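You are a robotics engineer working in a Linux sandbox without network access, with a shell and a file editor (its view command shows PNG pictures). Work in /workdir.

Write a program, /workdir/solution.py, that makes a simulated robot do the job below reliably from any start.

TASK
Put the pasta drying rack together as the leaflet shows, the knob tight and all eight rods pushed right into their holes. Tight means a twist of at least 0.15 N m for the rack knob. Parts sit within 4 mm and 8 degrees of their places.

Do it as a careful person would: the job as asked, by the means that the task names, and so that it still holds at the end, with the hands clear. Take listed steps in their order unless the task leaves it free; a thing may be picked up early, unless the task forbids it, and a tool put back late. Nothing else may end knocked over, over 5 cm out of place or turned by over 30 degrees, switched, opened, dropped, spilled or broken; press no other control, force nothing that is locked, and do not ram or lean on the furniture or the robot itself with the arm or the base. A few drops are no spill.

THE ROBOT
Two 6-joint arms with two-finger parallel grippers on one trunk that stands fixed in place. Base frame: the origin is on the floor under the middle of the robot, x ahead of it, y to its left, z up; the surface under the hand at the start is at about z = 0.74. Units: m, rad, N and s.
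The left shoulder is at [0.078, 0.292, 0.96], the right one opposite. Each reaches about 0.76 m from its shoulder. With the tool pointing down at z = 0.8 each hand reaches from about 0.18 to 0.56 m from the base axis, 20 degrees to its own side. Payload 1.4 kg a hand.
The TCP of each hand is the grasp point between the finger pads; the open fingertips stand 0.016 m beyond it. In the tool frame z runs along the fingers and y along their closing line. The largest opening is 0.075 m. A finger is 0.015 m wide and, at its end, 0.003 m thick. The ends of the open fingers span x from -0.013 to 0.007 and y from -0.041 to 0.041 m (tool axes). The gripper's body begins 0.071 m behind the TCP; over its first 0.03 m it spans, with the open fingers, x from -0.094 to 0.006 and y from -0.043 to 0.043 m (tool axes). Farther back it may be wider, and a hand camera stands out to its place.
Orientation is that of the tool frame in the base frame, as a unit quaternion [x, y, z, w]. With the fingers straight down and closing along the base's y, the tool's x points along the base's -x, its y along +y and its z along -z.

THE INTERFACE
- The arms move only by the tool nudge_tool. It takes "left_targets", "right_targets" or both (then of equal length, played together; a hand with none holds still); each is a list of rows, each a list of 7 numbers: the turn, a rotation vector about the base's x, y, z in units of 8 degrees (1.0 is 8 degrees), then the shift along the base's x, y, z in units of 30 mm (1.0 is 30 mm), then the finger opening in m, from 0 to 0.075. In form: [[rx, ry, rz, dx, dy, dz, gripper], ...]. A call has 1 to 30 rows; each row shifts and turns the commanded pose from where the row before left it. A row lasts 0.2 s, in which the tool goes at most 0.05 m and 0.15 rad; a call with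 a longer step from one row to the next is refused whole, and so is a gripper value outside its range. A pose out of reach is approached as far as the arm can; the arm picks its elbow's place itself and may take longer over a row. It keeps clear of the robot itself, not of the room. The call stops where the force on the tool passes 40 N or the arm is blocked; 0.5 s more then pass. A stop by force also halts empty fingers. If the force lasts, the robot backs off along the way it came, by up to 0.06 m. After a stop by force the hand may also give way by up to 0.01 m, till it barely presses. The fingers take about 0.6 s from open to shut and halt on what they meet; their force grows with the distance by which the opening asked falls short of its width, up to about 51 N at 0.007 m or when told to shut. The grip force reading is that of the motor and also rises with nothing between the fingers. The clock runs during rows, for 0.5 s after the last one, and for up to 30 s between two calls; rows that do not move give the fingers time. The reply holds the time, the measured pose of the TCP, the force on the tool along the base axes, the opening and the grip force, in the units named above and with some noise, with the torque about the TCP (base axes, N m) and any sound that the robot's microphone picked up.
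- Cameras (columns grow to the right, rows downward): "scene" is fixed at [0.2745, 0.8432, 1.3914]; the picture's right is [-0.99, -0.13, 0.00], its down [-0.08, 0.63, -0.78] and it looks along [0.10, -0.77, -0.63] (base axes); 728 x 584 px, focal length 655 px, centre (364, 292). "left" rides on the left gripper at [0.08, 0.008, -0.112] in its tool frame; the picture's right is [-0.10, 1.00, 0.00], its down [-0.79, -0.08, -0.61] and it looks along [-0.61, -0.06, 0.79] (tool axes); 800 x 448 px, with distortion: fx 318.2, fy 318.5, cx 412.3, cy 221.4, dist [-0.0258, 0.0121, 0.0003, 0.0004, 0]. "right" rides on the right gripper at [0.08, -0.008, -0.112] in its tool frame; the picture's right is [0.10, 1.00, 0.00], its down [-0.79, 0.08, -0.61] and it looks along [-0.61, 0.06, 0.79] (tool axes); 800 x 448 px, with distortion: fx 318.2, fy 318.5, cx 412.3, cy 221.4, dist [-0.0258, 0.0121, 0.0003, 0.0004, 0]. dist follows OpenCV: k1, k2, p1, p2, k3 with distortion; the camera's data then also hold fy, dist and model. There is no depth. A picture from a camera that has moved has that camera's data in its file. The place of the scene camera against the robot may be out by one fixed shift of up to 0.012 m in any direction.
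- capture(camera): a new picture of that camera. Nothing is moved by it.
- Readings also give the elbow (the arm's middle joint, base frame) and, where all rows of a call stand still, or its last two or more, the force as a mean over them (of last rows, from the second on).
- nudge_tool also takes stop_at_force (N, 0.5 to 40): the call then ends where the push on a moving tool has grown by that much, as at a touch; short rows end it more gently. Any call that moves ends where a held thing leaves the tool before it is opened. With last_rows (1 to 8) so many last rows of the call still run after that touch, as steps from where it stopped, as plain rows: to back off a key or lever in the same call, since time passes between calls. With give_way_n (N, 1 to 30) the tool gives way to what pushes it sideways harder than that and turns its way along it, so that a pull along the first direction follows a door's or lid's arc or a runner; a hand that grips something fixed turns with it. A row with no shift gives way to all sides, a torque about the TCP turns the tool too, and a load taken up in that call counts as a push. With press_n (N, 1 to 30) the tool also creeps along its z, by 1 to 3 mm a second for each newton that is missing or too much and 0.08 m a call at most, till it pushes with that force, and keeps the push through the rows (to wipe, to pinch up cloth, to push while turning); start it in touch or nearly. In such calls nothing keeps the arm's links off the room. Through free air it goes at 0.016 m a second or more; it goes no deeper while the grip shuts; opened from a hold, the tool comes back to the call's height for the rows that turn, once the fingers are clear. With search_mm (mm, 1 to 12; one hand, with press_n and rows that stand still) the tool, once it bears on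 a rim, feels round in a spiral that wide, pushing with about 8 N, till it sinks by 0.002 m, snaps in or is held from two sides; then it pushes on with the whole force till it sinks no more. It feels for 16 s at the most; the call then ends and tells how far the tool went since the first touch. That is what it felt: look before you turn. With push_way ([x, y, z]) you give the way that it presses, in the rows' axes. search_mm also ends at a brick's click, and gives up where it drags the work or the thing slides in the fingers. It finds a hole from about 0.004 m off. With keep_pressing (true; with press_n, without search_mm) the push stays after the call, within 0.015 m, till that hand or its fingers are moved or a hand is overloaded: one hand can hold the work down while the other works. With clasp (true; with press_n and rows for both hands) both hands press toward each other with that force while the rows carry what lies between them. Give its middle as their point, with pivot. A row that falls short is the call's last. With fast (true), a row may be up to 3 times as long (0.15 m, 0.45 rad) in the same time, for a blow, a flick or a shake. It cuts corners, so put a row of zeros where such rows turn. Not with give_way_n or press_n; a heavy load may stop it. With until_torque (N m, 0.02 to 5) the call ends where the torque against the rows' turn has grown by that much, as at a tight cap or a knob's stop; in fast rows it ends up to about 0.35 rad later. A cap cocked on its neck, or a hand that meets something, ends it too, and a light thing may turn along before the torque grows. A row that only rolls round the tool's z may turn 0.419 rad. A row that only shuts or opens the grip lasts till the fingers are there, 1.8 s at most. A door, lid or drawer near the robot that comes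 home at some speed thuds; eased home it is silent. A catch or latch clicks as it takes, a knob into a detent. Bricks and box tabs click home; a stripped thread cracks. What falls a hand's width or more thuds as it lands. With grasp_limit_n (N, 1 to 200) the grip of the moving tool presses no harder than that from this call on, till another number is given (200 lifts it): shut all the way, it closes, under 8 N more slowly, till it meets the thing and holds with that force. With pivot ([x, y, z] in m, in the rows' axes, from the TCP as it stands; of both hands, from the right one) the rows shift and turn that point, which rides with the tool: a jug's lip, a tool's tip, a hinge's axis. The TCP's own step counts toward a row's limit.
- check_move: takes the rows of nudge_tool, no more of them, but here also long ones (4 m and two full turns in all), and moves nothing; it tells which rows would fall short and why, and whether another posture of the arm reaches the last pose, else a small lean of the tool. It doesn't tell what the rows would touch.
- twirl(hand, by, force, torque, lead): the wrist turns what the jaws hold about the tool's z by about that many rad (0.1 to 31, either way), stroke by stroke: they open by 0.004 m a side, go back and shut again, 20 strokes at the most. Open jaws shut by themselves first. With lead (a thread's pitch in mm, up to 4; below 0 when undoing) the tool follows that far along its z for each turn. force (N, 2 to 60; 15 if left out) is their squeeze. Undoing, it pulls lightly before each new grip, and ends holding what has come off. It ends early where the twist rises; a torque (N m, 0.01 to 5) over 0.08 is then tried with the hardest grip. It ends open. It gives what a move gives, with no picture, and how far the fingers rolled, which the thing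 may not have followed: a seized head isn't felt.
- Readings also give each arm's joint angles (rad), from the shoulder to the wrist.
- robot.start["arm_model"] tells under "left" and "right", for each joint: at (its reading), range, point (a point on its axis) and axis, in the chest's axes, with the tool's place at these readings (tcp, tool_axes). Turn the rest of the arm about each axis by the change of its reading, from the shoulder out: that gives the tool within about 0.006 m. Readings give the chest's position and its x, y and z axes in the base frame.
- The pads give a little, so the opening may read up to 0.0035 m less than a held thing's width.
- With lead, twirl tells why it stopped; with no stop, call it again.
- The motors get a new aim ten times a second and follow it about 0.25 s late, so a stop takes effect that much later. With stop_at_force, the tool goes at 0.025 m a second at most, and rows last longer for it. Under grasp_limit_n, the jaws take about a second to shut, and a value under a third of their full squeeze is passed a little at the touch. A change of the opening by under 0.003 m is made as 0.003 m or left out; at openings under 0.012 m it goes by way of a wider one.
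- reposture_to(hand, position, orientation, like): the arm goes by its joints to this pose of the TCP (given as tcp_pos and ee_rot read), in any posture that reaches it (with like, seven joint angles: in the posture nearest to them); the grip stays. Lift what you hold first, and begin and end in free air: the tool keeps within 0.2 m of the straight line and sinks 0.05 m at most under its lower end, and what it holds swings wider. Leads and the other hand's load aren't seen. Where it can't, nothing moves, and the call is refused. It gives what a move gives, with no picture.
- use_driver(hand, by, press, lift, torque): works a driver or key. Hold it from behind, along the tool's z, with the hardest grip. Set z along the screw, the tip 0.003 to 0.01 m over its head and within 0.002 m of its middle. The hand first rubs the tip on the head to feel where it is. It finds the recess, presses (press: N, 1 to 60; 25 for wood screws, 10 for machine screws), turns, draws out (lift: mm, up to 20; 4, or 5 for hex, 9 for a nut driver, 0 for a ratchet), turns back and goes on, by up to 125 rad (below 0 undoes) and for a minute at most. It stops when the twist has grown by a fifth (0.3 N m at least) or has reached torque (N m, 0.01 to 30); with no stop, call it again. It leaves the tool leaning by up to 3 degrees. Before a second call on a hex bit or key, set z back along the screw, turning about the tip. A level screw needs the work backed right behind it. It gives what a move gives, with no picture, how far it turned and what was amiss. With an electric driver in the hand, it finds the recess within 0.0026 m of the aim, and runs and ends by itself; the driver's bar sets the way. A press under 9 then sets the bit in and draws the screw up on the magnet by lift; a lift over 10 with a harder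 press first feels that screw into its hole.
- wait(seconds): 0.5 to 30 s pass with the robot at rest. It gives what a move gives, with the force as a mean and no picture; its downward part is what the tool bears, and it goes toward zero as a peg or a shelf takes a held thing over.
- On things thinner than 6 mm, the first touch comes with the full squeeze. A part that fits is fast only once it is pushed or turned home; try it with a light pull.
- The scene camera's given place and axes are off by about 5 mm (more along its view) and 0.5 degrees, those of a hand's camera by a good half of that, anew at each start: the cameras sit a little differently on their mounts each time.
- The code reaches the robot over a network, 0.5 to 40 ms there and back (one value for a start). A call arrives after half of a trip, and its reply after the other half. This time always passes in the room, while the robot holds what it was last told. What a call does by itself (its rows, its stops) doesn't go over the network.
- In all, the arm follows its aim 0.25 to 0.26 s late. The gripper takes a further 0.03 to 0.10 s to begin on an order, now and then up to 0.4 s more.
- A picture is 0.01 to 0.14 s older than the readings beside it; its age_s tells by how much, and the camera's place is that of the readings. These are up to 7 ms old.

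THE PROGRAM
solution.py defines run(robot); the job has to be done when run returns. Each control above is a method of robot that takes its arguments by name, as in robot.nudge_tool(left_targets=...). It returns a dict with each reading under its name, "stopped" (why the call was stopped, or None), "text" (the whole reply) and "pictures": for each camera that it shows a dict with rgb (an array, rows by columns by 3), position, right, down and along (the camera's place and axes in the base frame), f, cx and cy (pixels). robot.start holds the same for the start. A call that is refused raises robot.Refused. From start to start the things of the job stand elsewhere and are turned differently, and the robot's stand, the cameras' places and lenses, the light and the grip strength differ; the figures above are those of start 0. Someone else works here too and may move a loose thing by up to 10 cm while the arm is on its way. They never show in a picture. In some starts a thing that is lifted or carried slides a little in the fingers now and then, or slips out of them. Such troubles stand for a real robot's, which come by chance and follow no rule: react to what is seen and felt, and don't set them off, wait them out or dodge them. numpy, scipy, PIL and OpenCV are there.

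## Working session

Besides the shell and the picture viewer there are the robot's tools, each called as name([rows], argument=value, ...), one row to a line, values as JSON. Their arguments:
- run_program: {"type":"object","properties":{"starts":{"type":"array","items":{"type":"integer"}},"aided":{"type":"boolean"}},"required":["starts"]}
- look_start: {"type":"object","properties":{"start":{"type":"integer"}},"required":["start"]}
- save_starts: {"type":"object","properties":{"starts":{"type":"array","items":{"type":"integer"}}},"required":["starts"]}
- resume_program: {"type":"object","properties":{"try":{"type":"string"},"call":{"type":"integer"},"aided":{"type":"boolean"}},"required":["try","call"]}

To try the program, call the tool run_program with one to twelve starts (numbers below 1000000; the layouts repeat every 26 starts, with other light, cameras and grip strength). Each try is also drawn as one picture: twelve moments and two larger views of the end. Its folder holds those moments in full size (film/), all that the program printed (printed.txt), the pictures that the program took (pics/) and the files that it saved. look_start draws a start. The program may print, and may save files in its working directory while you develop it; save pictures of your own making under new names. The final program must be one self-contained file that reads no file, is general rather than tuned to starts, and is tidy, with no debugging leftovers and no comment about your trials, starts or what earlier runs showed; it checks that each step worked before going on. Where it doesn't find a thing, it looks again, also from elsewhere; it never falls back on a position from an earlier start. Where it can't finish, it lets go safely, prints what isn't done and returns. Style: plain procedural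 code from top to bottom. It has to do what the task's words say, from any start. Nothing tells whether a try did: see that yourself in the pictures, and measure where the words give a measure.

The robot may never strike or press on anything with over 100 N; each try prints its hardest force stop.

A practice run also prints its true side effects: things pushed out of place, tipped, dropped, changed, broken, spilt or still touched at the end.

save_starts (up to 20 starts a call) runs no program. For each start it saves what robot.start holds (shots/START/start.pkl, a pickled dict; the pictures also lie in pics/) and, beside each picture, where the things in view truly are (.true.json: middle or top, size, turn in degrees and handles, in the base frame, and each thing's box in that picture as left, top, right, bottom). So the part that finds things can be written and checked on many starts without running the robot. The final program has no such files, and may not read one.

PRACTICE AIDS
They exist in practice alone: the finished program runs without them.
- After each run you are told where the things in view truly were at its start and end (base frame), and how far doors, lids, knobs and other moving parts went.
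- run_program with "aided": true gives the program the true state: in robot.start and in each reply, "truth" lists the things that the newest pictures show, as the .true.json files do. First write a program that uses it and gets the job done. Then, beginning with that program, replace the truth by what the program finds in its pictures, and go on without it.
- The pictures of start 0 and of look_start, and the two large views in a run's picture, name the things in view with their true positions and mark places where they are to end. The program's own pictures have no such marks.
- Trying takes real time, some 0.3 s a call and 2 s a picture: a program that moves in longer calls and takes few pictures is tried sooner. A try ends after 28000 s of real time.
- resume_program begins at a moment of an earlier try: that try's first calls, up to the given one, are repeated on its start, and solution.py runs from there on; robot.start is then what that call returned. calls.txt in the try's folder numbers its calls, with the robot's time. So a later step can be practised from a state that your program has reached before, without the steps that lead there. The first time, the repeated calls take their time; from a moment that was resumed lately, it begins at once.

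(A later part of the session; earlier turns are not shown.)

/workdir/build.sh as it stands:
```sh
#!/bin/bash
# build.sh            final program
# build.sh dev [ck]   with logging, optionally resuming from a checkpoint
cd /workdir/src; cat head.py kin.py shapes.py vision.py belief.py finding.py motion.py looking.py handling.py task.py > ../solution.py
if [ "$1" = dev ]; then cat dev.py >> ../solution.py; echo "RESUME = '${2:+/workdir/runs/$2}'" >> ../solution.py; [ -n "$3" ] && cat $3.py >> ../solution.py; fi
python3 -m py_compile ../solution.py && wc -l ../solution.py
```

```bash
cd /workdir; ./build.sh dev; cat src/dev.py | head -170
```

```text
2796 ../solution.py


# ================================================================ development only
import pickle, time, os, sys, json, traceback
np.set_printoptions(precision=2, suppress=True, linewidth=200)
DEV = {"calls": 0, "t": 0.0, "pics": 0, "log": None, "t0": time.time()}
SHORT = {LOWER: "LO", UPPER: "UP", POST: "PO", RED: "RE", SPACER: "SP", GREEN: "GR", KNOB: "KN", **{r: "r%d" % (i + 1) for i, r in enumerate(RODS)}}


def log(*a):
    if DEV["log"] is None:
        DEV["log"] = open("log.txt", "w")
    DEV["log"].write("[%d %.0fs|%.0f] " % (DEV["calls"], DEV["t"], time.time() - DEV["t0"]) + " ".join(map(str, a)) + "\n"); DEV["log"].flush()


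_print = print
def print(*a):
    log("PRINT", *a); _print("[%d]" % DEV["calls"], *a)
    if sys.exc_info()[0]: log("AT", " < ".join(f.name for f in traceback.extract_tb(sys.exc_info()[2])[::-1] if f.name != "g"))


def show(T):
    return "%s %s" % ((T[:3, 3] * 1e3).round(1), np.degrees(turn_vector(T)).round(1))


class Counted:
    def __init__(self, robot):
        self.robot, self.start, self.Refused = robot, robot.start, robot.Refused

    def __getattr__(self, name):
        def call(**kw):
            reply = getattr(self.robot, name)(**kw)
            DEV["calls"] += 1
            DEV["t"] = reply.get("t", DEV["t"])
            DEV["reply"] = reply
            if "truth" in reply:
                DEV["truth"] = reply["truth"]
                if name == "capture":
                    open("truth.jsonl", "a").write(json.dumps([DEV["calls"], reply["truth"]]) + "\n")
            if reply.get("stopped"):
                log("STOPPED", name, reply["stopped"])
            extra = [l for l in reply["text"].split("\n") if not l.startswith(("t:", "left_", "right_", "chest", "left joints", "right joints"))]
            if extra and name != "capture":
                log("TEXT", name, " | ".join(extra)[:400])
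            return reply
        return call


def overlay(pic, names, tag):
    im = cv2.resize(pic["rgb"], None, fx=1.5, fy=1.5, interpolation=cv2.INTER_CUBIC)
    for S in view_of(pic, names).values():
        for u, v in S["uv"]:
            cv2.circle(im, (int(round((u * 1.5 + .25) * 4)), int(round((v * 1.5 + .25) * 4))), 4, (0, 255, 255), -1, cv2.LINE_AA, 2)
    os.makedirs("ov", exist_ok=True)
    cv2.imwrite("ov/%03d_%s%s.jpg" % (DEV["calls"], pic["camera"], tag), im[..., ::-1], [cv2.IMWRITE_JPEG_QUALITY, 85])


def checkpoint(tag=""):
    os.makedirs("ck", exist_ok=True)
    start = {"pictures": {c: {k: (v if k != "rgb" else np.zeros(v.shape[:2] + (0,))) for k, v in p.items()} for c, p in WORLD["robot"].start["pictures"].items()}}
    pickle.dump((ARMS, THINGS, {k: v for k, v in WORLD.items() if k != "robot"}, start), open("ck/%03d%s.pkl" % (DEV["calls"], tag), "wb"))


def resume(robot, path):
    arms, things, world, start = pickle.load(open(path, "rb"))
    begin(robot) if "left" in robot.start.get("pictures", {}) else None
    ARMS.update(arms); THINGS.clear(); THINGS.update(things); WORLD.update(world)
    WORLD["robot"] = robot
    robot.start = start
    DEV["calls"] = int(os.path.basename(path).split("_")[0].split(".")[0])


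def held_note():
    out = []
    for hand in SIDE:
        for n in carried(hand):
            if n in SEAT and SEAT[n][0] in WORLD["rack"] and off_seat(n)[0] < 0.02:
                s = step_between(nearest_turn(n, seat(n)), where(n))
                out.append("%s %s %s" % (SHORT[n], (1e3 * s[:3]).round(1), np.degrees(s[3:]).round(1)))
            if n in RODS and hand in WORLD["pair"] and np.linalg.norm(tip_in(n, WORLD["pair"][hand])) < 0.04:
                out.append("%s %s" % (SHORT[n], (1e3 * tip_in(n, WORLD["pair"][hand])).round(1)))
    return " ".join(out)


_measure = measure
def measure(pic, names, need=0.62):
    if not os.path.exists("ck/%03d_m.pkl" % DEV["calls"]): checkpoint("_m")
    before = {n: inv(camera_state(pic)[0]) @ where(n) for n in names}
    scores = _measure(pic, names, need)
    C = inv(camera_state(pic)[0])
    log("  see", pic["camera"], " ".join("%s %.2f/%.1f" % (SHORT[n], s, 1e3 * np.linalg.norm((C @ where(n) - before[n])[:3, 3])) for n, s in scores.items()), "|", held_note())
    overlay(pic, known(), "")
    return scores


_follow = follow
def follow(paths, free=True, pushes=None, fingers_first=False, **options):
    if time.time() - DEV["t0"] > DEV.get("limit", 3500) + 100:
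        log("ABORT"); raise Abort()
    reply = _follow(paths, free, pushes, fingers_first, **options)
    if not free or held_note():
        log("  move", *["%s miss %s F%s M%.2f w%.1f" % (h, (1e3 * (tool_pose(h) - stand_pose(h) @ forward(h, Q[-1]))[:3, 3]).round(1), reply[h + "_wrist_force"], reply[h + "_moment"][2], 1e3 * ARMS[h]["width"]) for h, Q in paths.items()], "|", held_note())
    return reply


def brief(a):
    if isinstance(a, str): return SHORT.get(a, a)
    if isinstance(a, np.ndarray) and a.shape == (4, 4): return show(a)
    if isinstance(a, (float, bool, tuple)) or isinstance(a, np.ndarray) and a.size <= 6: return str(a)
    return ""


def logged(name, after=None):
    f = globals()[name]
    def g(*a, **k):
        if not after: log(name.upper(), *map(brief, a))
        r = f(*a, **k)
        if after: log(" ", name, after(r, *a))
        return r
    globals()[name] = g


for _n in "survey pick take_hold set_down move_aside draw_in make_way fit_on tighten turn_rack push_pair retake_rod inspect get_clear join_rack forget give_up".split(): logged(_n)
logged("choose_site", lambda r: show(WORLD["site"]) + str(WORLD["table"]) + "".join("\n    %s trim %s off %s" % (h, 1e3 * ARMS[h]["errors"][TRIM], 1e3 * ARMS[h]["errors"][OFFSET]) for h in SIDE))
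logged("check_knob", lambda r, h: round(r * 1e3, 1))
logged("search_in_hand", lambda r, p, n, s: (r, show(THINGS[n]["T"])))
def rod_report():
    out = []
    for hole, rod in WORLD["holes"].items():
        t = [x["centre"] for x in DEV.get("truth", []) if x["name"] == "drying rod"]
        hub = [x["centre"] for x in DEV.get("truth", []) if x["name"] == hole[0]]
        s = "%s %.1f off %.1f" % (SHORT[rod], 1e3 * tip_in(rod, hole)[2], 1e3 * np.linalg.norm((where(rod) - hole_pose(hole, HOLE_DEPTH))[:3, 3]))
        if t and hub:
            d = np.array(min(t, key=lambda c: np.linalg.norm(c - where(rod)[:3, 3]))) - hub[0]
            s += " (true r %.1f z %.0f)" % (1e3 * np.hypot(d[0], d[1]), 1e3 * d[2])
        out.append(s)
    return " | ".join(out)
logged("check_rods", lambda r, rods: rod_report())
logged("relocate_rack", lambda r, p, poses: (r, len(poses), show(where(LOWER))))
logged("seated", lambda r, n: (SHORT[n], r, np.round(np.multiply(off_seat(n), [1e3, 1e3, 57]), 1).tolist()))
logged("enter", lambda r, n, T: SHORT[n] + " " + show(T))
logged("grip", lambda r, h, o: "%s %.1f" % (h, 1e3 * ARMS[h]["width"]))

class Abort(Exception): pass


_next_step = next_step
def next_step():
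    checkpoint(); log("STEP")
    if time.time() - DEV["t0"] > DEV.get("limit", 3500) or WORLD["failures"] > DEV.get("fails", 4):
        log("ABORT"); raise Abort()
    _next_step()


def run(robot):
    robot = Counted(robot)
    try:
        DEV["t0"] = time.time()
        if RESUME: resume(robot, "/workdir/runs/" + [r for r in RESUME.replace("/workdir/runs/", "").split(",") if r.split("/")[0].split("_")[1] == os.getcwd().split("_")[-1]][0])
        else: begin(robot)
        work(robot)
        log("END"); checkpoint()
        if "truth" in DEV: picture("scene")
    except Abort:
        if "truth" in DEV: picture("scene")
    except Exception:
        log(traceback.format_exc()); raise
```

```bash
cd /workdir; cat src/task.py
```

```text
# ---------------------------------------------------------------- the foot, the post and what goes on it

RIMS = {UPPER: [0.0105], POST: [0.0245, 0.009], RED: [0.079, 0.055], SPACER: [0.0552, 0.031], GREEN: [0.0215], KNOB: [0.0092]}
OVER_RIM = 0.0065
UNDERSIDE = {UPPER: 0.014, POST: POST_END, RED: 0.012, SPACER: 0.017, GREEN: 0.012, KNOB: 0.016}
KNOB_STARTED = 0.0085


def blockers():
    """The loose parts that lie where the foot has to go."""
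    lower_bar = part_boxes(LOWER, WORLD["site"])
    return [name for name in loose() if name != LOWER and clearance(name, where(name), lower_bar if name == UPPER else foot_boxes()) < 0.012]


def choose_site():
    """Picks the rack's place: within easy reach of both arms, with room to turn, and with few parts to clear away."""
    options, lower_bar = [], where(LOWER)[:3, 3]
    for x, y, yaw in product(np.arange(0.36, 0.56, 0.01), np.arange(-0.12, 0.121, 0.01), (np.pi / 4, -np.pi / 4)):
        WORLD["site"] = pose([x, y, TABLE + 0.014], rz(yaw))
        room = min(box_distance(WORLD["site"][:3, 3], fixture_boxes(), 0.2) - 0.02, x - WORLD["table"][0] + 0.005) - FOOT_RADIUS
        cost = ((x - 0.41) / 0.05) ** 2 + (y / 0.045) ** 2 + 250 * max(-room, 0) + np.linalg.norm(lower_bar - WORLD["site"][:3, 3])
        options.append((cost + 0.7 * len(blockers()), WORLD["site"]))
    WORLD["site"] = min(options, key=lambda option: option[0])[1]


def out_of_reach_later():
    """The parts that can be got at now, but not once the rack stands."""
    names = [name for name in STACK[1:] if name in loose() and not can_take(name, job_of(name)["boxes"])]
    return [name for name in names if can_take(name, obstacles([name])) or name != POST and np.isfinite(plan_drawing(name)[0])]


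def shake_rack(shift, tilt):
    """Adds doubt about the rack after a touch: its foot may have slid, and its post may lean in its loose seat."""
    loosen(LOWER, [shift, shift, 0, 0, 0, 8 * shift])
    if POST in WORLD["rack"]:
        loosen(POST, [0.0002, 0.0002, 0, tilt, tilt, 0.004], pose(apply(where(POST), [0, 0, -0.12])))


def relocate_rack(pic, poses):
    """Tries other poses for the foot, with all that stands on it, and takes the one with which the picture agrees best, if it agrees well."""
    parts, saved, fits = WORLD["rack"] + list(WORLD["holes"].values()), snapshot(), []
    for T in poses:
        THINGS[LOWER]["T"] = T
        scores = list(fit_picture(pic, parts)[0].values()) or [0.0]
        fits.append((np.sum(scores) - 0.5 * len(scores), np.mean(scores), where(LOWER)))
        restore(saved)
    _, score, T = max(fits, key=lambda fit: fit[0])
    if score > 0.72:
        THINGS[LOWER]["T"] = WORLD["site"] = T
        measure(pic, parts)
    return score > 0.72


def off_seat(name):
    """How a part lies against its seat: sideways, in height and in angle."""
    step = step_between(nearest_turn(name, seat(name)), where(name))
    return np.hypot(step[0], step[1]), step[2], np.linalg.norm(step[3:])


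def seated(name):
    aside, height, angle = off_seat(name)
    return aside < 0.003 and abs(height) < (KNOB_STARTED if name == KNOB else 0.0025) and angle < (0.25 if name == KNOB else 0.11)


def join_rack(name):
    """From now on a part counts as being in its seat, with the little play that it has there."""
    if name != LOWER:
        under, T = SEAT[name][0], nearest_turn(name, seat(name))
        lift = np.clip(off_seat(name)[1], 0, KNOB_STARTED) if name == KNOB else 0
        put(name, inv(where(under)) @ shifted(T, lift * UP), [0.0002, 0.0002, 0.001 if name == KNOB else 0.0002, 0.002, 0.002, 0.025], under)
    WORLD["rack"].append(name)


def lay_lower_bar():
    set_down(LOWER, WORLD["site"])
    if np.linalg.norm((where(LOWER) - WORLD["site"])[:2, 3]) > 0.015:
        raise Setback("the %s has not come to lie at its site" % LOWER)
    join_rack(LOWER)


def underside(name):
    """The middle of a held part's lower face, in the tool frame."""
    return apply(THINGS[name]["T"], -UNDERSIDE[name] * np.sign(where(name)[2, 2]) * UP)


def over_seat(name, height):
    """The tool's pose at which a held part is at a height over its seat."""
    return tool_for(name, shifted(nearest_turn(name, seat(name)), height * UP))


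def fine_aim(name, height):
    return over_seat(name, height), underside(name), allowing(0.0005, 0.0022, 0.014)


def gets_past(name, rim):
    """Lowers a held part past a rim, and tells whether it got there.

    On the foot, a part that has caught is pressed down lightly with a push that leans to each corner in turn, so that its bevel slides in."""
    hand, on_foot = carrier(name), name in (UPPER, POST)
    step = fine_step(hand, *fine_aim(name, rim - (0.002 if on_foot else 0.005)))[1]
    follow({hand: timed(hand, true_joints(hand) + [0 * step, step], 0.12)}, False)
    for corner in ((0, 0, 0), (1, 1, 0), (-1, -1, 0), (1, -1, 0), (-1, 1, 0), (0, 0, 0)) if on_foot else ():
        if off_seat(name)[1] > rim - 0.0005:
            way = seat(name)[:3, :3] @ corner
            force = 0.8 * way - 2.5 * UP
            push = np.append(force, np.cross(tool_pose(hand)[:3, :3] @ underside(name), force))
            follow({hand: reached(hand, [shifted(over_seat(name, rim), 0.001 * way)] * 3)}, False, {hand: push})
    return off_seat(name)[1] < rim


def fit_on(name):
    """Lowers a held part onto the rack, guided by both hands' cameras, and lets it go in its seat.

    Its rims are the heights over the seat below which it is past an edge that it can catch on."""
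    hand, under, guides = carrier(name), SEAT[name][0], WORLD["rack"][2:] or list(WORLD["rack"])

    def take_view(anew):
        point = seat(name)[:3, 3] + (RIMS[name][0] + OVER_RIM - UNDERSIDE[name]) * UP
        watch(OTHER[hand], [name, GREEN if name == KNOB else under], point, reached(hand, [over_seat(name, 0.0)]), anew)

    def look_twice():
        if max(*look(OTHER[hand], [name, *guides])[1:], *check_hold(name, guides)) < AGREES:
            raise Setback("the %s is not where it was" % under)

    def line_up(height, views):
        go_straight(hand, over_seat(name, height), 0.2, not ARMS[hand]["push"].any())
        for view in range(views):
            if view:
                take_view(True)
            for _ in range(3):
                look_twice()
                if fine_step(hand, *fine_aim(name, height))[0] < 1.4:
                    break
                settle({hand: fine_aim(name, height)}, 3)

    stand_back(OTHER[hand])
    shake_rack(0.002, 0.003)
    carry(name, job_of(name), guides)
    take_view(False)
    look_twice()
    for rim in RIMS[name]:
        if rim == RIMS[name][0]:
            line_up(rim + OVER_RIM, 1 + (name == POST))
        elif off_seat(name)[1] > rim + OVER_RIM + 0.002:
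            go_straight(hand, over_seat(name, rim + OVER_RIM), 0.12, False)
        for attempt in range(6):
            if attempt:
                shake_rack(0.002, 0.004)
                line_up(rim + OVER_RIM, 1 + (name == POST or attempt % 2 == 0))
            if off_seat(name)[1] < rim or gets_past(name, rim):
                break
        else:
            raise Setback("the %s does not go on" % name)
    for height in np.linspace(off_seat(name)[1], 0.001, 1 + int(np.ceil(off_seat(name)[1] / 0.014)))[1:] if name != KNOB else ():
        go_straight(hand, over_seat(name, height), 0.12, False)
        if off_seat(name)[1] > height + 0.004:
            break
    let_go(name)
    shake_rack(0.002, 0.004)
    T = nearest_turn(name, seat(name))
    put(name, inv(where(under)) @ shifted(T, 0.007 * (name == KNOB) * UP), [0.001, 0.001, 0.004, 0.02, 0.02, 0.03], under)
    seen = max(look(camera, [name, *guides])[0] for camera in (OTHER[hand], hand))
    if seen < AGREES or not seated(name):
        forget(name)
        raise Setback("the %s does not sit in its place" % name)
    join_rack(name)


# ---------------------------------------------------------------- the knob

KNOB_OPENING, TWIST, MOST_TWIST = 0.046, 0.5, 0.75


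def knob_arc(hand):
    """The cost, the lean and the headings of the widest clockwise stroke that a hand can make on the knob."""
    centre, options = where(KNOB)[:3, 3], []
    for half, lean in product((52, 44, 36, 28), (48, 56, 40)):
        headings = bearing(hand, centre) + np.radians(np.linspace(half, -half, 15))
        cost = hold_costs(hand, KNOB_OPENING, knob_poses(np.radians(lean), headings), 0 * UP, obstacles([KNOB])).max()
        options.append((cost + (52 - half) / 6 + abs(lean - 48) / 16, np.radians(lean), headings))
    return min(options, key=lambda option: option[0])


def knob_poses(lean, headings):
    return pose(where(KNOB)[:3, 3] + 0.002 * UP, tool_axes(headings, lean))


def turning_hand():
    """The hand that can turn the knob best, with the lean and the headings of its stroke."""
    arcs = {hand: knob_arc(hand) for hand in SIDE}
    hand = min(SIDE, key=lambda hand: arcs[hand][0])
    if np.isinf(arcs[hand][0]):
        raise Setback("no hand can turn the %s" % KNOB)
    return hand, *arcs[hand][1:]


def hold_foot(hand, coming):
    """Takes the foot by the end of a bar, clear of the other arm's coming joint angles."""
    options = []
    for name, S, lean in product((LOWER, UPPER), symmetries(LOWER), (28, 35, 45, 52)):
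        G = S @ pose([-0.08, 0, 0.004], tool_axes(0, np.radians(lean)))
        cost = hold_costs(hand, 0.06, (where(name) @ G)[None], 0 * UP, obstacles([name]))[0]
        if np.isfinite(cost):
            apart = arm_gaps(hand, *arm_balls(hand, reached(hand, [where(name) @ G]), 0.06), coming)[0]
            options.append((cost + 100 * max(0.06 - apart, 0) + abs(lean - 45) / 20, name, G))
    if not options:
        raise Setback("the %s hand cannot hold the foot" % hand)
    take_hold(hand, *min(options, key=lambda option: option[0])[1:])


def check_knob(hand):
    """How high the knob stands over its seat."""
    shake_rack(0.003, 0.004)
    loosen(KNOB, [0.0002, 0.0002, 0.002, 0.003, 0.003, 0])
    if look(hand, [KNOB, GREEN, POST, SPACER])[0] < ABSENT:
        raise Setback("the %s is not on the post" % KNOB)
    return off_seat(KNOB)[1]


def tighten():
    """Screws the knob down stroke by stroke, while the other hand holds the foot, until two strokes in a row meet the twist."""
    hand, lean, headings = turning_hand()
    stand_back(hand)
    hold_foot(OTHER[hand], reached(hand, knob_poses(lean, headings)))
    shake_rack(0.002, 0.003)
    reach_for(hand, KNOB, inv(where(KNOB)) @ knob_poses(lean, headings[0]), KNOB_OPENING)
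    stops = 0
    for stroke in range(40):
        grip(hand, 0.0)
        if abs(ARMS[hand]["width"] - WIDTH[KNOB] + 0.001) > 0.004:
            raise Setback("the fingers have missed the %s" % KNOB)
        stopped = follow({hand: rows_through(hand, knob_poses(lean, headings[1:]), 0.5 if stops else 0.9)}, False, until_torque=TWIST)["stopped"]
        stops = stops + 1 if stopped else 0
        ARMS[hand]["opening"] = KNOB_OPENING
        T = tool_pose(hand)
        back = headings[wrap(headings - np.arctan2(T[1, 2], T[0, 2])) > -0.02][::-1]
        follow({hand: rows_through(hand, knob_poses(lean, back if len(back) else headings[:1]), 1.0)}, fingers_first=True)
        height = check_knob(hand) if stopped or stroke % 5 == 4 else None
        if stopped and ("torque" not in stopped or height > 0.002):
            raise Setback("the hand was stopped before the %s was down" % KNOB)
        if stops == 2:
            break
    else:
        raise Setback("the %s has not come tight" % KNOB)
    WORLD["tight"] = True
    grip(OTHER[hand], 0.06)
    back_off(SIDE)
    shake_rack(0.003, 0.003)
    look(OTHER[hand], [LOWER, UPPER, POST])


def turn_rack(angle):
    """Turns the whole rack clockwise by its knob, which only makes that tighter."""
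    hand, lean, headings = turning_hand()
    stand_back(OTHER[hand])
    sweep = min(angle + 0.03, headings[0] - headings[-1])
    headings = headings.mean() + np.linspace(sweep / 2, -sweep / 2, 15)
    take_hold(hand, KNOB, inv(where(KNOB)) @ knob_poses(lean, headings[0]))
    start, centre, before = where(LOWER), where(KNOB)[:3, 3], tool_pose(hand)
    follow({hand: rows_through(hand, knob_poses(lean, headings[1:]), 0.5)}, False, until_torque=MOST_TWIST)
    turned = yaw_of(tool_pose(hand)[:3, :3] @ before[:3, :3].T) + 0.03
    THINGS[LOWER]["T"] = swung(start, centre, turned)
    shake_rack(0.005, 0.003)
    grip(hand, approach_opening(KNOB))
    back_off([hand])
    pic = picture(hand)
    if min(compare(pic, [GREEN, RED, KNOB, SPACER])[:2]) < AGREES:
        if not relocate_rack(pic, [swung(start, centre, part) for part in np.linspace(turned, 0, 2 + int(abs(turned) / 0.17))]):
            raise Setback("the rack has not turned as it should")


# ---------------------------------------------------------------- the rods

def opposite(hole):
    return hole[0], (hole[1] + 2) % 4


def turn_needed(hole):
    """The clockwise angle that would bring a hole, or the one opposite, to face left."""
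    out = -hole_pose(hole, 0)[:3, 2]
    return (np.arctan2(out[1], out[0]) - np.pi / 2 + 0.22) % np.pi - 0.22


def open_holes():
    """The holes still to be filled or pushed home, of the red hub first."""
    holes = [[(hub, side) for side in range(4) if (hub, side) not in WORLD["home"]] for hub in (RED, GREEN)]
    return holes[0] or holes[1]


def tip_in(rod, hole):
    """Where a rod's tip lies in a hole: across it, both ways, and in depth."""
    T = where(rod)
    mouth = hole_pose(hole, 0) @ pose([0, 0, ROD_HALF])
    return apply(inv(mouth), T[:3, 3] + ROD_HALF * np.sign(T[:3, 2] @ mouth[:3, 2]) * T[:3, 2])


def choose_rod(hand):
    """The rod that a hand can best take to its hole; one that lies in the way of the foot goes first."""
    options = []
    for rod in [rod for rod in loose() if rod in RODS and rod not in WORLD["chosen"].values()]:
        cost = min(plan_transfer(rod, rod_job(rod, hand))[0], 20) - 10 * SIDE[hand] * np.clip(where(rod)[1, 3] - where(RED)[1, 3], -0.1, 0.1)
        options.append((cost - 30 * (clearance(rod, where(rod), foot_boxes(12)) < 0.005 and can_take(rod, obstacles([rod]))), rod))
    if not options:
        raise Setback("no rod is left for the %s hand" % hand)
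    return min(options)[1]


def retake_rod(hand, hole):
    """Takes hold of a rod that sits in its hole."""
    rod = WORLD["holes"][hole]
    relabel(rod, where(rod) @ pose(R=rx(np.pi * (where(rod)[:3, 2] @ hole_pose(hole, 0)[:3, 2] < 0))))
    job = rod_job(rod, hand)
    costs, poses = grasp_costs(hand, rod, where(rod) @ symmetries(rod)[:36], job["way"] / 2, job["boxes"])
    best = np.argmin(costs + grasps(rod)[1])
    relabel(rod, poses[best])
    take_hold(hand, rod, grasps(rod)[0][best])
    take_over(hand, rod)
    del WORLD["holes"][hole]
    return rod


def push_pair():
    """Pushes two rods into opposite holes at once, so that each holds the rack against the other."""
    pair = WORLD["pair"]

    def aim(hand, depth):
        return tool_for(rods[hand], nearest_turn(rods[hand], hole_pose(pair[hand], depth)))

    def depth_of(hand):
        return tip_in(rods[hand], pair[hand])[2]

    def look_at_tips(hands):
        if max(max(check_hold(rods[hand], [pair[hand][0], POST])) for hand in hands) < AGREES:
            raise Setback("the rack is not where it was")

    def push(force):
        paths = {hand: reached(hand, [aim(hand, depth_of(hand) + 0.001)] * 3) for hand in SIDE}
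        follow(paths, False, {hand: np.append(force * hole_pose(pair[hand], 0)[:3, 2], np.zeros(3)) for hand in SIDE})

    rods = {hand: carried(hand)[0] for hand in SIDE if carried(hand)}
    outside = list(rods)
    shake_rack(0.002, 0.003)
    for hand in outside:
        carry(rods[hand], rod_job(rods[hand], hand), [pair[hand][0], POST])
    rods.update({hand: retake_rod(hand, pair[hand]) for hand in SIDE if hand not in outside})
    for attempt in range(5):
        if outside:
            follow({hand: straight_rows(hand, aim(hand, -0.005), 0.2) for hand in outside}, not attempt)
            shake_rack(0.001 * attempt, 0.002 + 0.003 * attempt)
            for _ in range(2):
                look_at_tips(outside)
                settle({hand: (aim(hand, -0.004), apply(THINGS[rods[hand]]["T"], ROD_HALF * UP),
                               allowing(0.0005, 0.0015, 0.02, hole_pose(pair[hand], 0)[:3, 2])) for hand in outside})
            for depth in (0.004, 0.01):
                follow({hand: straight_rows(hand, aim(hand, depth), 0.1) for hand in outside}, False)
        for force in (2, 4, 6, 8, 9):
            push(force)
        home = depth_of("left") + depth_of("right") > 2 * HOLE_DEPTH - 0.005
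        push(2)
        if home:
            break
        shake_rack(0.005, 0.015)
        look_at_tips(SIDE)
        outside = [hand for hand in SIDE if depth_of(hand) < 0.008]
        follow({hand: [true_joints(hand)] * 2 for hand in SIDE}, False)
    else:
        raise Setback("a rod does not go into the %s" % pair["left"][0])
    for hand, rod in rods.items():
        if slipped_out(rod):
            raise Setback("a rod has slipped out of the fingers")
    for hand, rod in rods.items():
        ARMS[hand]["opening"] = approach_opening(rod)
        sit_in(rod, pair[hand], HOLE_DEPTH, 0.0007)
    WORLD["chosen"], WORLD["home"] = {}, WORLD["home"] | set(pair.values())
    play({hand: [ARMS[hand]["aim"]] for hand in SIDE})
    back_off(SIDE)
    shake_rack(0.004, 0.006)
    check_rods([rod for hand, rod in rods.items() if unseen(hand, [rod])])


def sit_in(rod, hole, depth, doubt):
    """From now on a rod counts as sitting in a hole, where it droops a little."""
    mouth = hole_pose(hole, 0) @ pose([0, 0, ROD_HALF + depth / 2])
    put(rod, inv(where(hole[0])) @ displaced(mouth, np.append(np.zeros(3), 0.055 * np.cross(mouth[:3, 2], UP))) @ pose([0, 0, depth / 2 - ROD_HALF]),
        np.zeros(6), hole[0])
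    loosen(rod, [0.0003, 0.0003, doubt, 0.016, 0.016, 0], mouth)
    WORLD["holes"][hole] = rod


def unseen(camera, rods):
    """Measures rods in their holes, and returns those that the camera does not show there."""
    return [rod for rod, score in zip(rods, look(camera, [*rods, RED, GREEN, POST])) if score < AGREES] if rods else []


def check_rods(rods):
    """Looks from more places for rods that have not been seen in their holes, and notes which of all rods are no longer right home."""
    rods = unseen("scene", rods)
    for hand in [*SIDE, *SIDE]:
        if rods:
            stand_back(OTHER[hand])
            watch(hand, rods, where(rods[0])[:3, 3])
            rods = unseen(hand, rods)
    for rod in rods:
        forget(rod)
    WORLD["home"] = {hole for hole in WORLD["home"] if tip_in(WORLD["holes"][hole], hole)[2] > HOLE_DEPTH - 0.0025}
    if rods:
        raise Setback("a rod is not in its hole")


def work_on_rods():
    """Does one step towards filling the next two holes: turns the rack, fetches a rod, or pushes the pair home."""
    hole = min(open_holes(), key=turn_needed)
    held = [name for hand in SIDE for name in carried(hand)]
    if turn_needed(hole) > (0.45 if held else 0.2):
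        WORLD["chosen"] = {}
        return move_aside(held[0]) if held else turn_rack(turn_needed(hole))
    hole = hole if hole_pose(hole, 0)[1, 2] < 0 else opposite(hole)
    WORLD["pair"] = {"left": hole, "right": opposite(hole)}
    for hand in SIDE:
        if WORLD["pair"][hand] in WORLD["holes"]:
            WORLD["chosen"].pop(hand, None)
        elif WORLD["chosen"].get(hand) not in loose() + held:
            WORLD["chosen"][hand] = choose_rod(hand)
    for name in held:
        if name not in WORLD["chosen"].values() or not ready(name):
            return move_aside(name)
    waiting = [rod for rod in WORLD["chosen"].values() if rod not in held]
    return fetch(waiting[0]) if waiting else push_pair()


def inspect():
    """Looks the finished rack over from both sides."""
    doubtful = set(RODS)
    for rod in RODS:
        loosen(rod, [0, 0, 0.002, 0, 0, 0], where(rod))
    for hand in SIDE:
        stand_back(OTHER[hand])
        watch(hand, RODS, where(SPACER)[:3, 3] + [0, 0.05 * SIDE[hand], 0])
        doubtful &= set(unseen(hand, RODS))
    check_rods(sorted(doubtful))
    WORLD["inspected"] = not open_holes()


# ---------------------------------------------------------------- the whole job

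MOST_IDLE_STEPS = 30


def search_on_rack(pic):
    """Looks whether the part that is due, or a rod, has come to rest on the rack itself."""
    due = [name for name in STACK if name not in WORLD["rack"]]
    if due and due[0] in missing() and due[0] != LOWER:
        name = due[0]
        tries = [try_place(pic, name, shifted(seat(name), height * UP), [0.002, 0.002, 0.004, 0.05, 0.05, 0.1])
                 for height in np.arange(0, RIMS[name][0] + OVER_RIM, 0.007)]
        score, T = max(tries, key=lambda found: found[0])
        if score > 0.72:
            put(name, T, [0.002, 0.002, 0.003, 0.03, 0.03, 0.05])
            measure(pic, [name] + WORLD["rack"])
    for hole in WORLD["pair"].values() if not due else ():
        rods = [name for name in missing() if name in RODS]
        if rods and hole not in WORLD["holes"]:
            tries = [try_place(pic, rods[0], hole_pose(hole, depth), [0.003, 0.004, 0.004, 0.06, 0.06, 0.06]) for depth in (0.01, 0.018)]
            if max(score for score, _ in tries) > 0.75:
                sit_in(rods[0], hole, 0.012, 0.004)
                measure(pic, [rods[0], hole[0]])


def search_rack(pic):
    """Looks for the rack near the place where a picture does not show it."""
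    T = where(LOWER)
    places = [place for place in likely_places(pic, LOWER, lying(LOWER)[0], 4) if np.linalg.norm(place[:2] - T[:2, 3]) < 0.13]
    turns = np.arange(4 if WORLD["holes"] else 2 if UPPER in WORLD["rack"] else 1) * np.pi / 2
    shake_rack(0.006, 0.003)
    relocate_rack(pic, [T] + [pose([x, y, T[2, 3]], rz(yaw + extra)) for x, y, yaw in places for extra in turns])


def take_stock(pic):
    """Measures everything in a picture, and looks for the parts that are missing or that it does not show where they were."""
    scores = measure(pic, [name for name in known() if not carrier(name)])
    if np.mean([scores[name] for name in WORLD["rack"] if name in scores] or [1]) < 0.45:
        search_rack(pic)
    doubtful = {name: THINGS.pop(name) for name in loose() if scores.get(name, 1) < 0.45}
    if WORLD["rack"]:
        search_on_rack(pic)
    search_missing(pic, True)
    THINGS.update({name: thing for name, thing in doubtful.items() if name not in THINGS})


def find_missing():
    """Looks for lost parts from ever other places."""
    for index, hand in product(range(len(OVERVIEWS)), SIDE):
        T = overview_pose(hand, index)
        if missing() and gaps(hand, reached(hand, T), OPEN, obstacles(carried(hand)), load_balls(hand)) > 0.02:
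            stand_back(OTHER[hand])
            travel(hand, T)
            take_stock(picture(hand))
            if missing():
                take_stock(picture("scene"))
    if missing():
        raise Setback("not found: %s" % ", ".join(missing()))


def get_clear():
    """After a setback, frees each hand from what it touches; a part that it still holds stays in it."""
    for hand in SIDE:
        for name in carried(hand):
            if slipped_out(name):
                forget(name)
        near = gaps(hand, true_joints(hand), ARMS[hand]["width"], obstacles(carried(hand)), load_balls(hand)) < 0.012
        if near and carried(hand):
            go_straight(hand, shifted(tool_pose(hand), way_out(carried(hand)[0])), 0.2, False)
        elif near:
            grip(hand, min(OPEN, ARMS[hand]["width"] + 0.02))
            back_off([hand])
    if WORLD["rack"]:
        shake_rack(0.008, 0.004)
    for hand in SIDE:
        take_stock(picture(hand))


def next_step():
    """Does the next thing that the job needs."""
    take_stock(picture("scene"))
    find_missing()
    due = [name for name in STACK if name not in WORLD["rack"]]
    held = [name for hand in SIDE for name in carried(hand)]
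    if due:
        name = due[0]
        first = (blockers() or out_of_reach_later()) if name in (LOWER, UPPER) and not held else []
        if held and held[0] != name:
            move_aside(held[0])
        elif name != LOWER and not held and seated(name):
            join_rack(name)
        elif first:
            move_aside(first[0]) if can_take(first[0], obstacles(first[:1])) else make_way(first[0])
        elif ready(name):
            lay_lower_bar() if name == LOWER else fit_on(name)
        else:
            fetch(name)
    elif not WORLD["tight"]:
        tighten()
    elif open_holes():
        work_on_rods()
    else:
        inspect()


def give_up():
    """Puts down what the hands hold and says what is not done."""
    for hand in SIDE:
        try:
            get_clear()
            for name in carried(hand):
                move_aside(name)
        except (Setback, WORLD["robot"].Refused) as trouble:
            print("While putting things down:", trouble)
    left = ["the %s is not in place" % name for name in STACK if name not in WORLD["rack"]]
    left += ["the knob is not tight"] * (not WORLD["tight"]) + ["%d rods are not home" % (8 - len(WORLD["home"]))] * (len(WORLD["home"]) < 8)
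    print("Not done:", "; ".join(left) or "the last look over the rack")


def run(robot):
    begin(robot)
    work(robot)


def work(robot):
    most_done, idle, shaken = 0, 0, False
    while not WORLD["inspected"] and idle < MOST_IDLE_STEPS:
        try:
            if WORLD["site"] is None:
                survey()
                choose_site()
            if shaken:
                get_clear()
            next_step()
            shaken = False
        except (Setback, robot.Refused) as trouble:
            print("Setback:", trouble)
            shaken, WORLD["failures"] = True, WORLD["failures"] + 1
        done, idle = len(WORLD["rack"]) + len(WORLD["home"]) + WORLD["tight"], idle + 1
        if done > most_done:
            most_done, idle, WORLD["failures"] = done, 0, 0
    if WORLD["inspected"]:
        print("The rack is together, its knob tight and its eight rods home.")
    else:
        give_up()
    for hand in SIDE:
        try:
            stand_back(hand)
        except (Setback, robot.Refused) as trouble:
            print("While standing back:", trouble)
```

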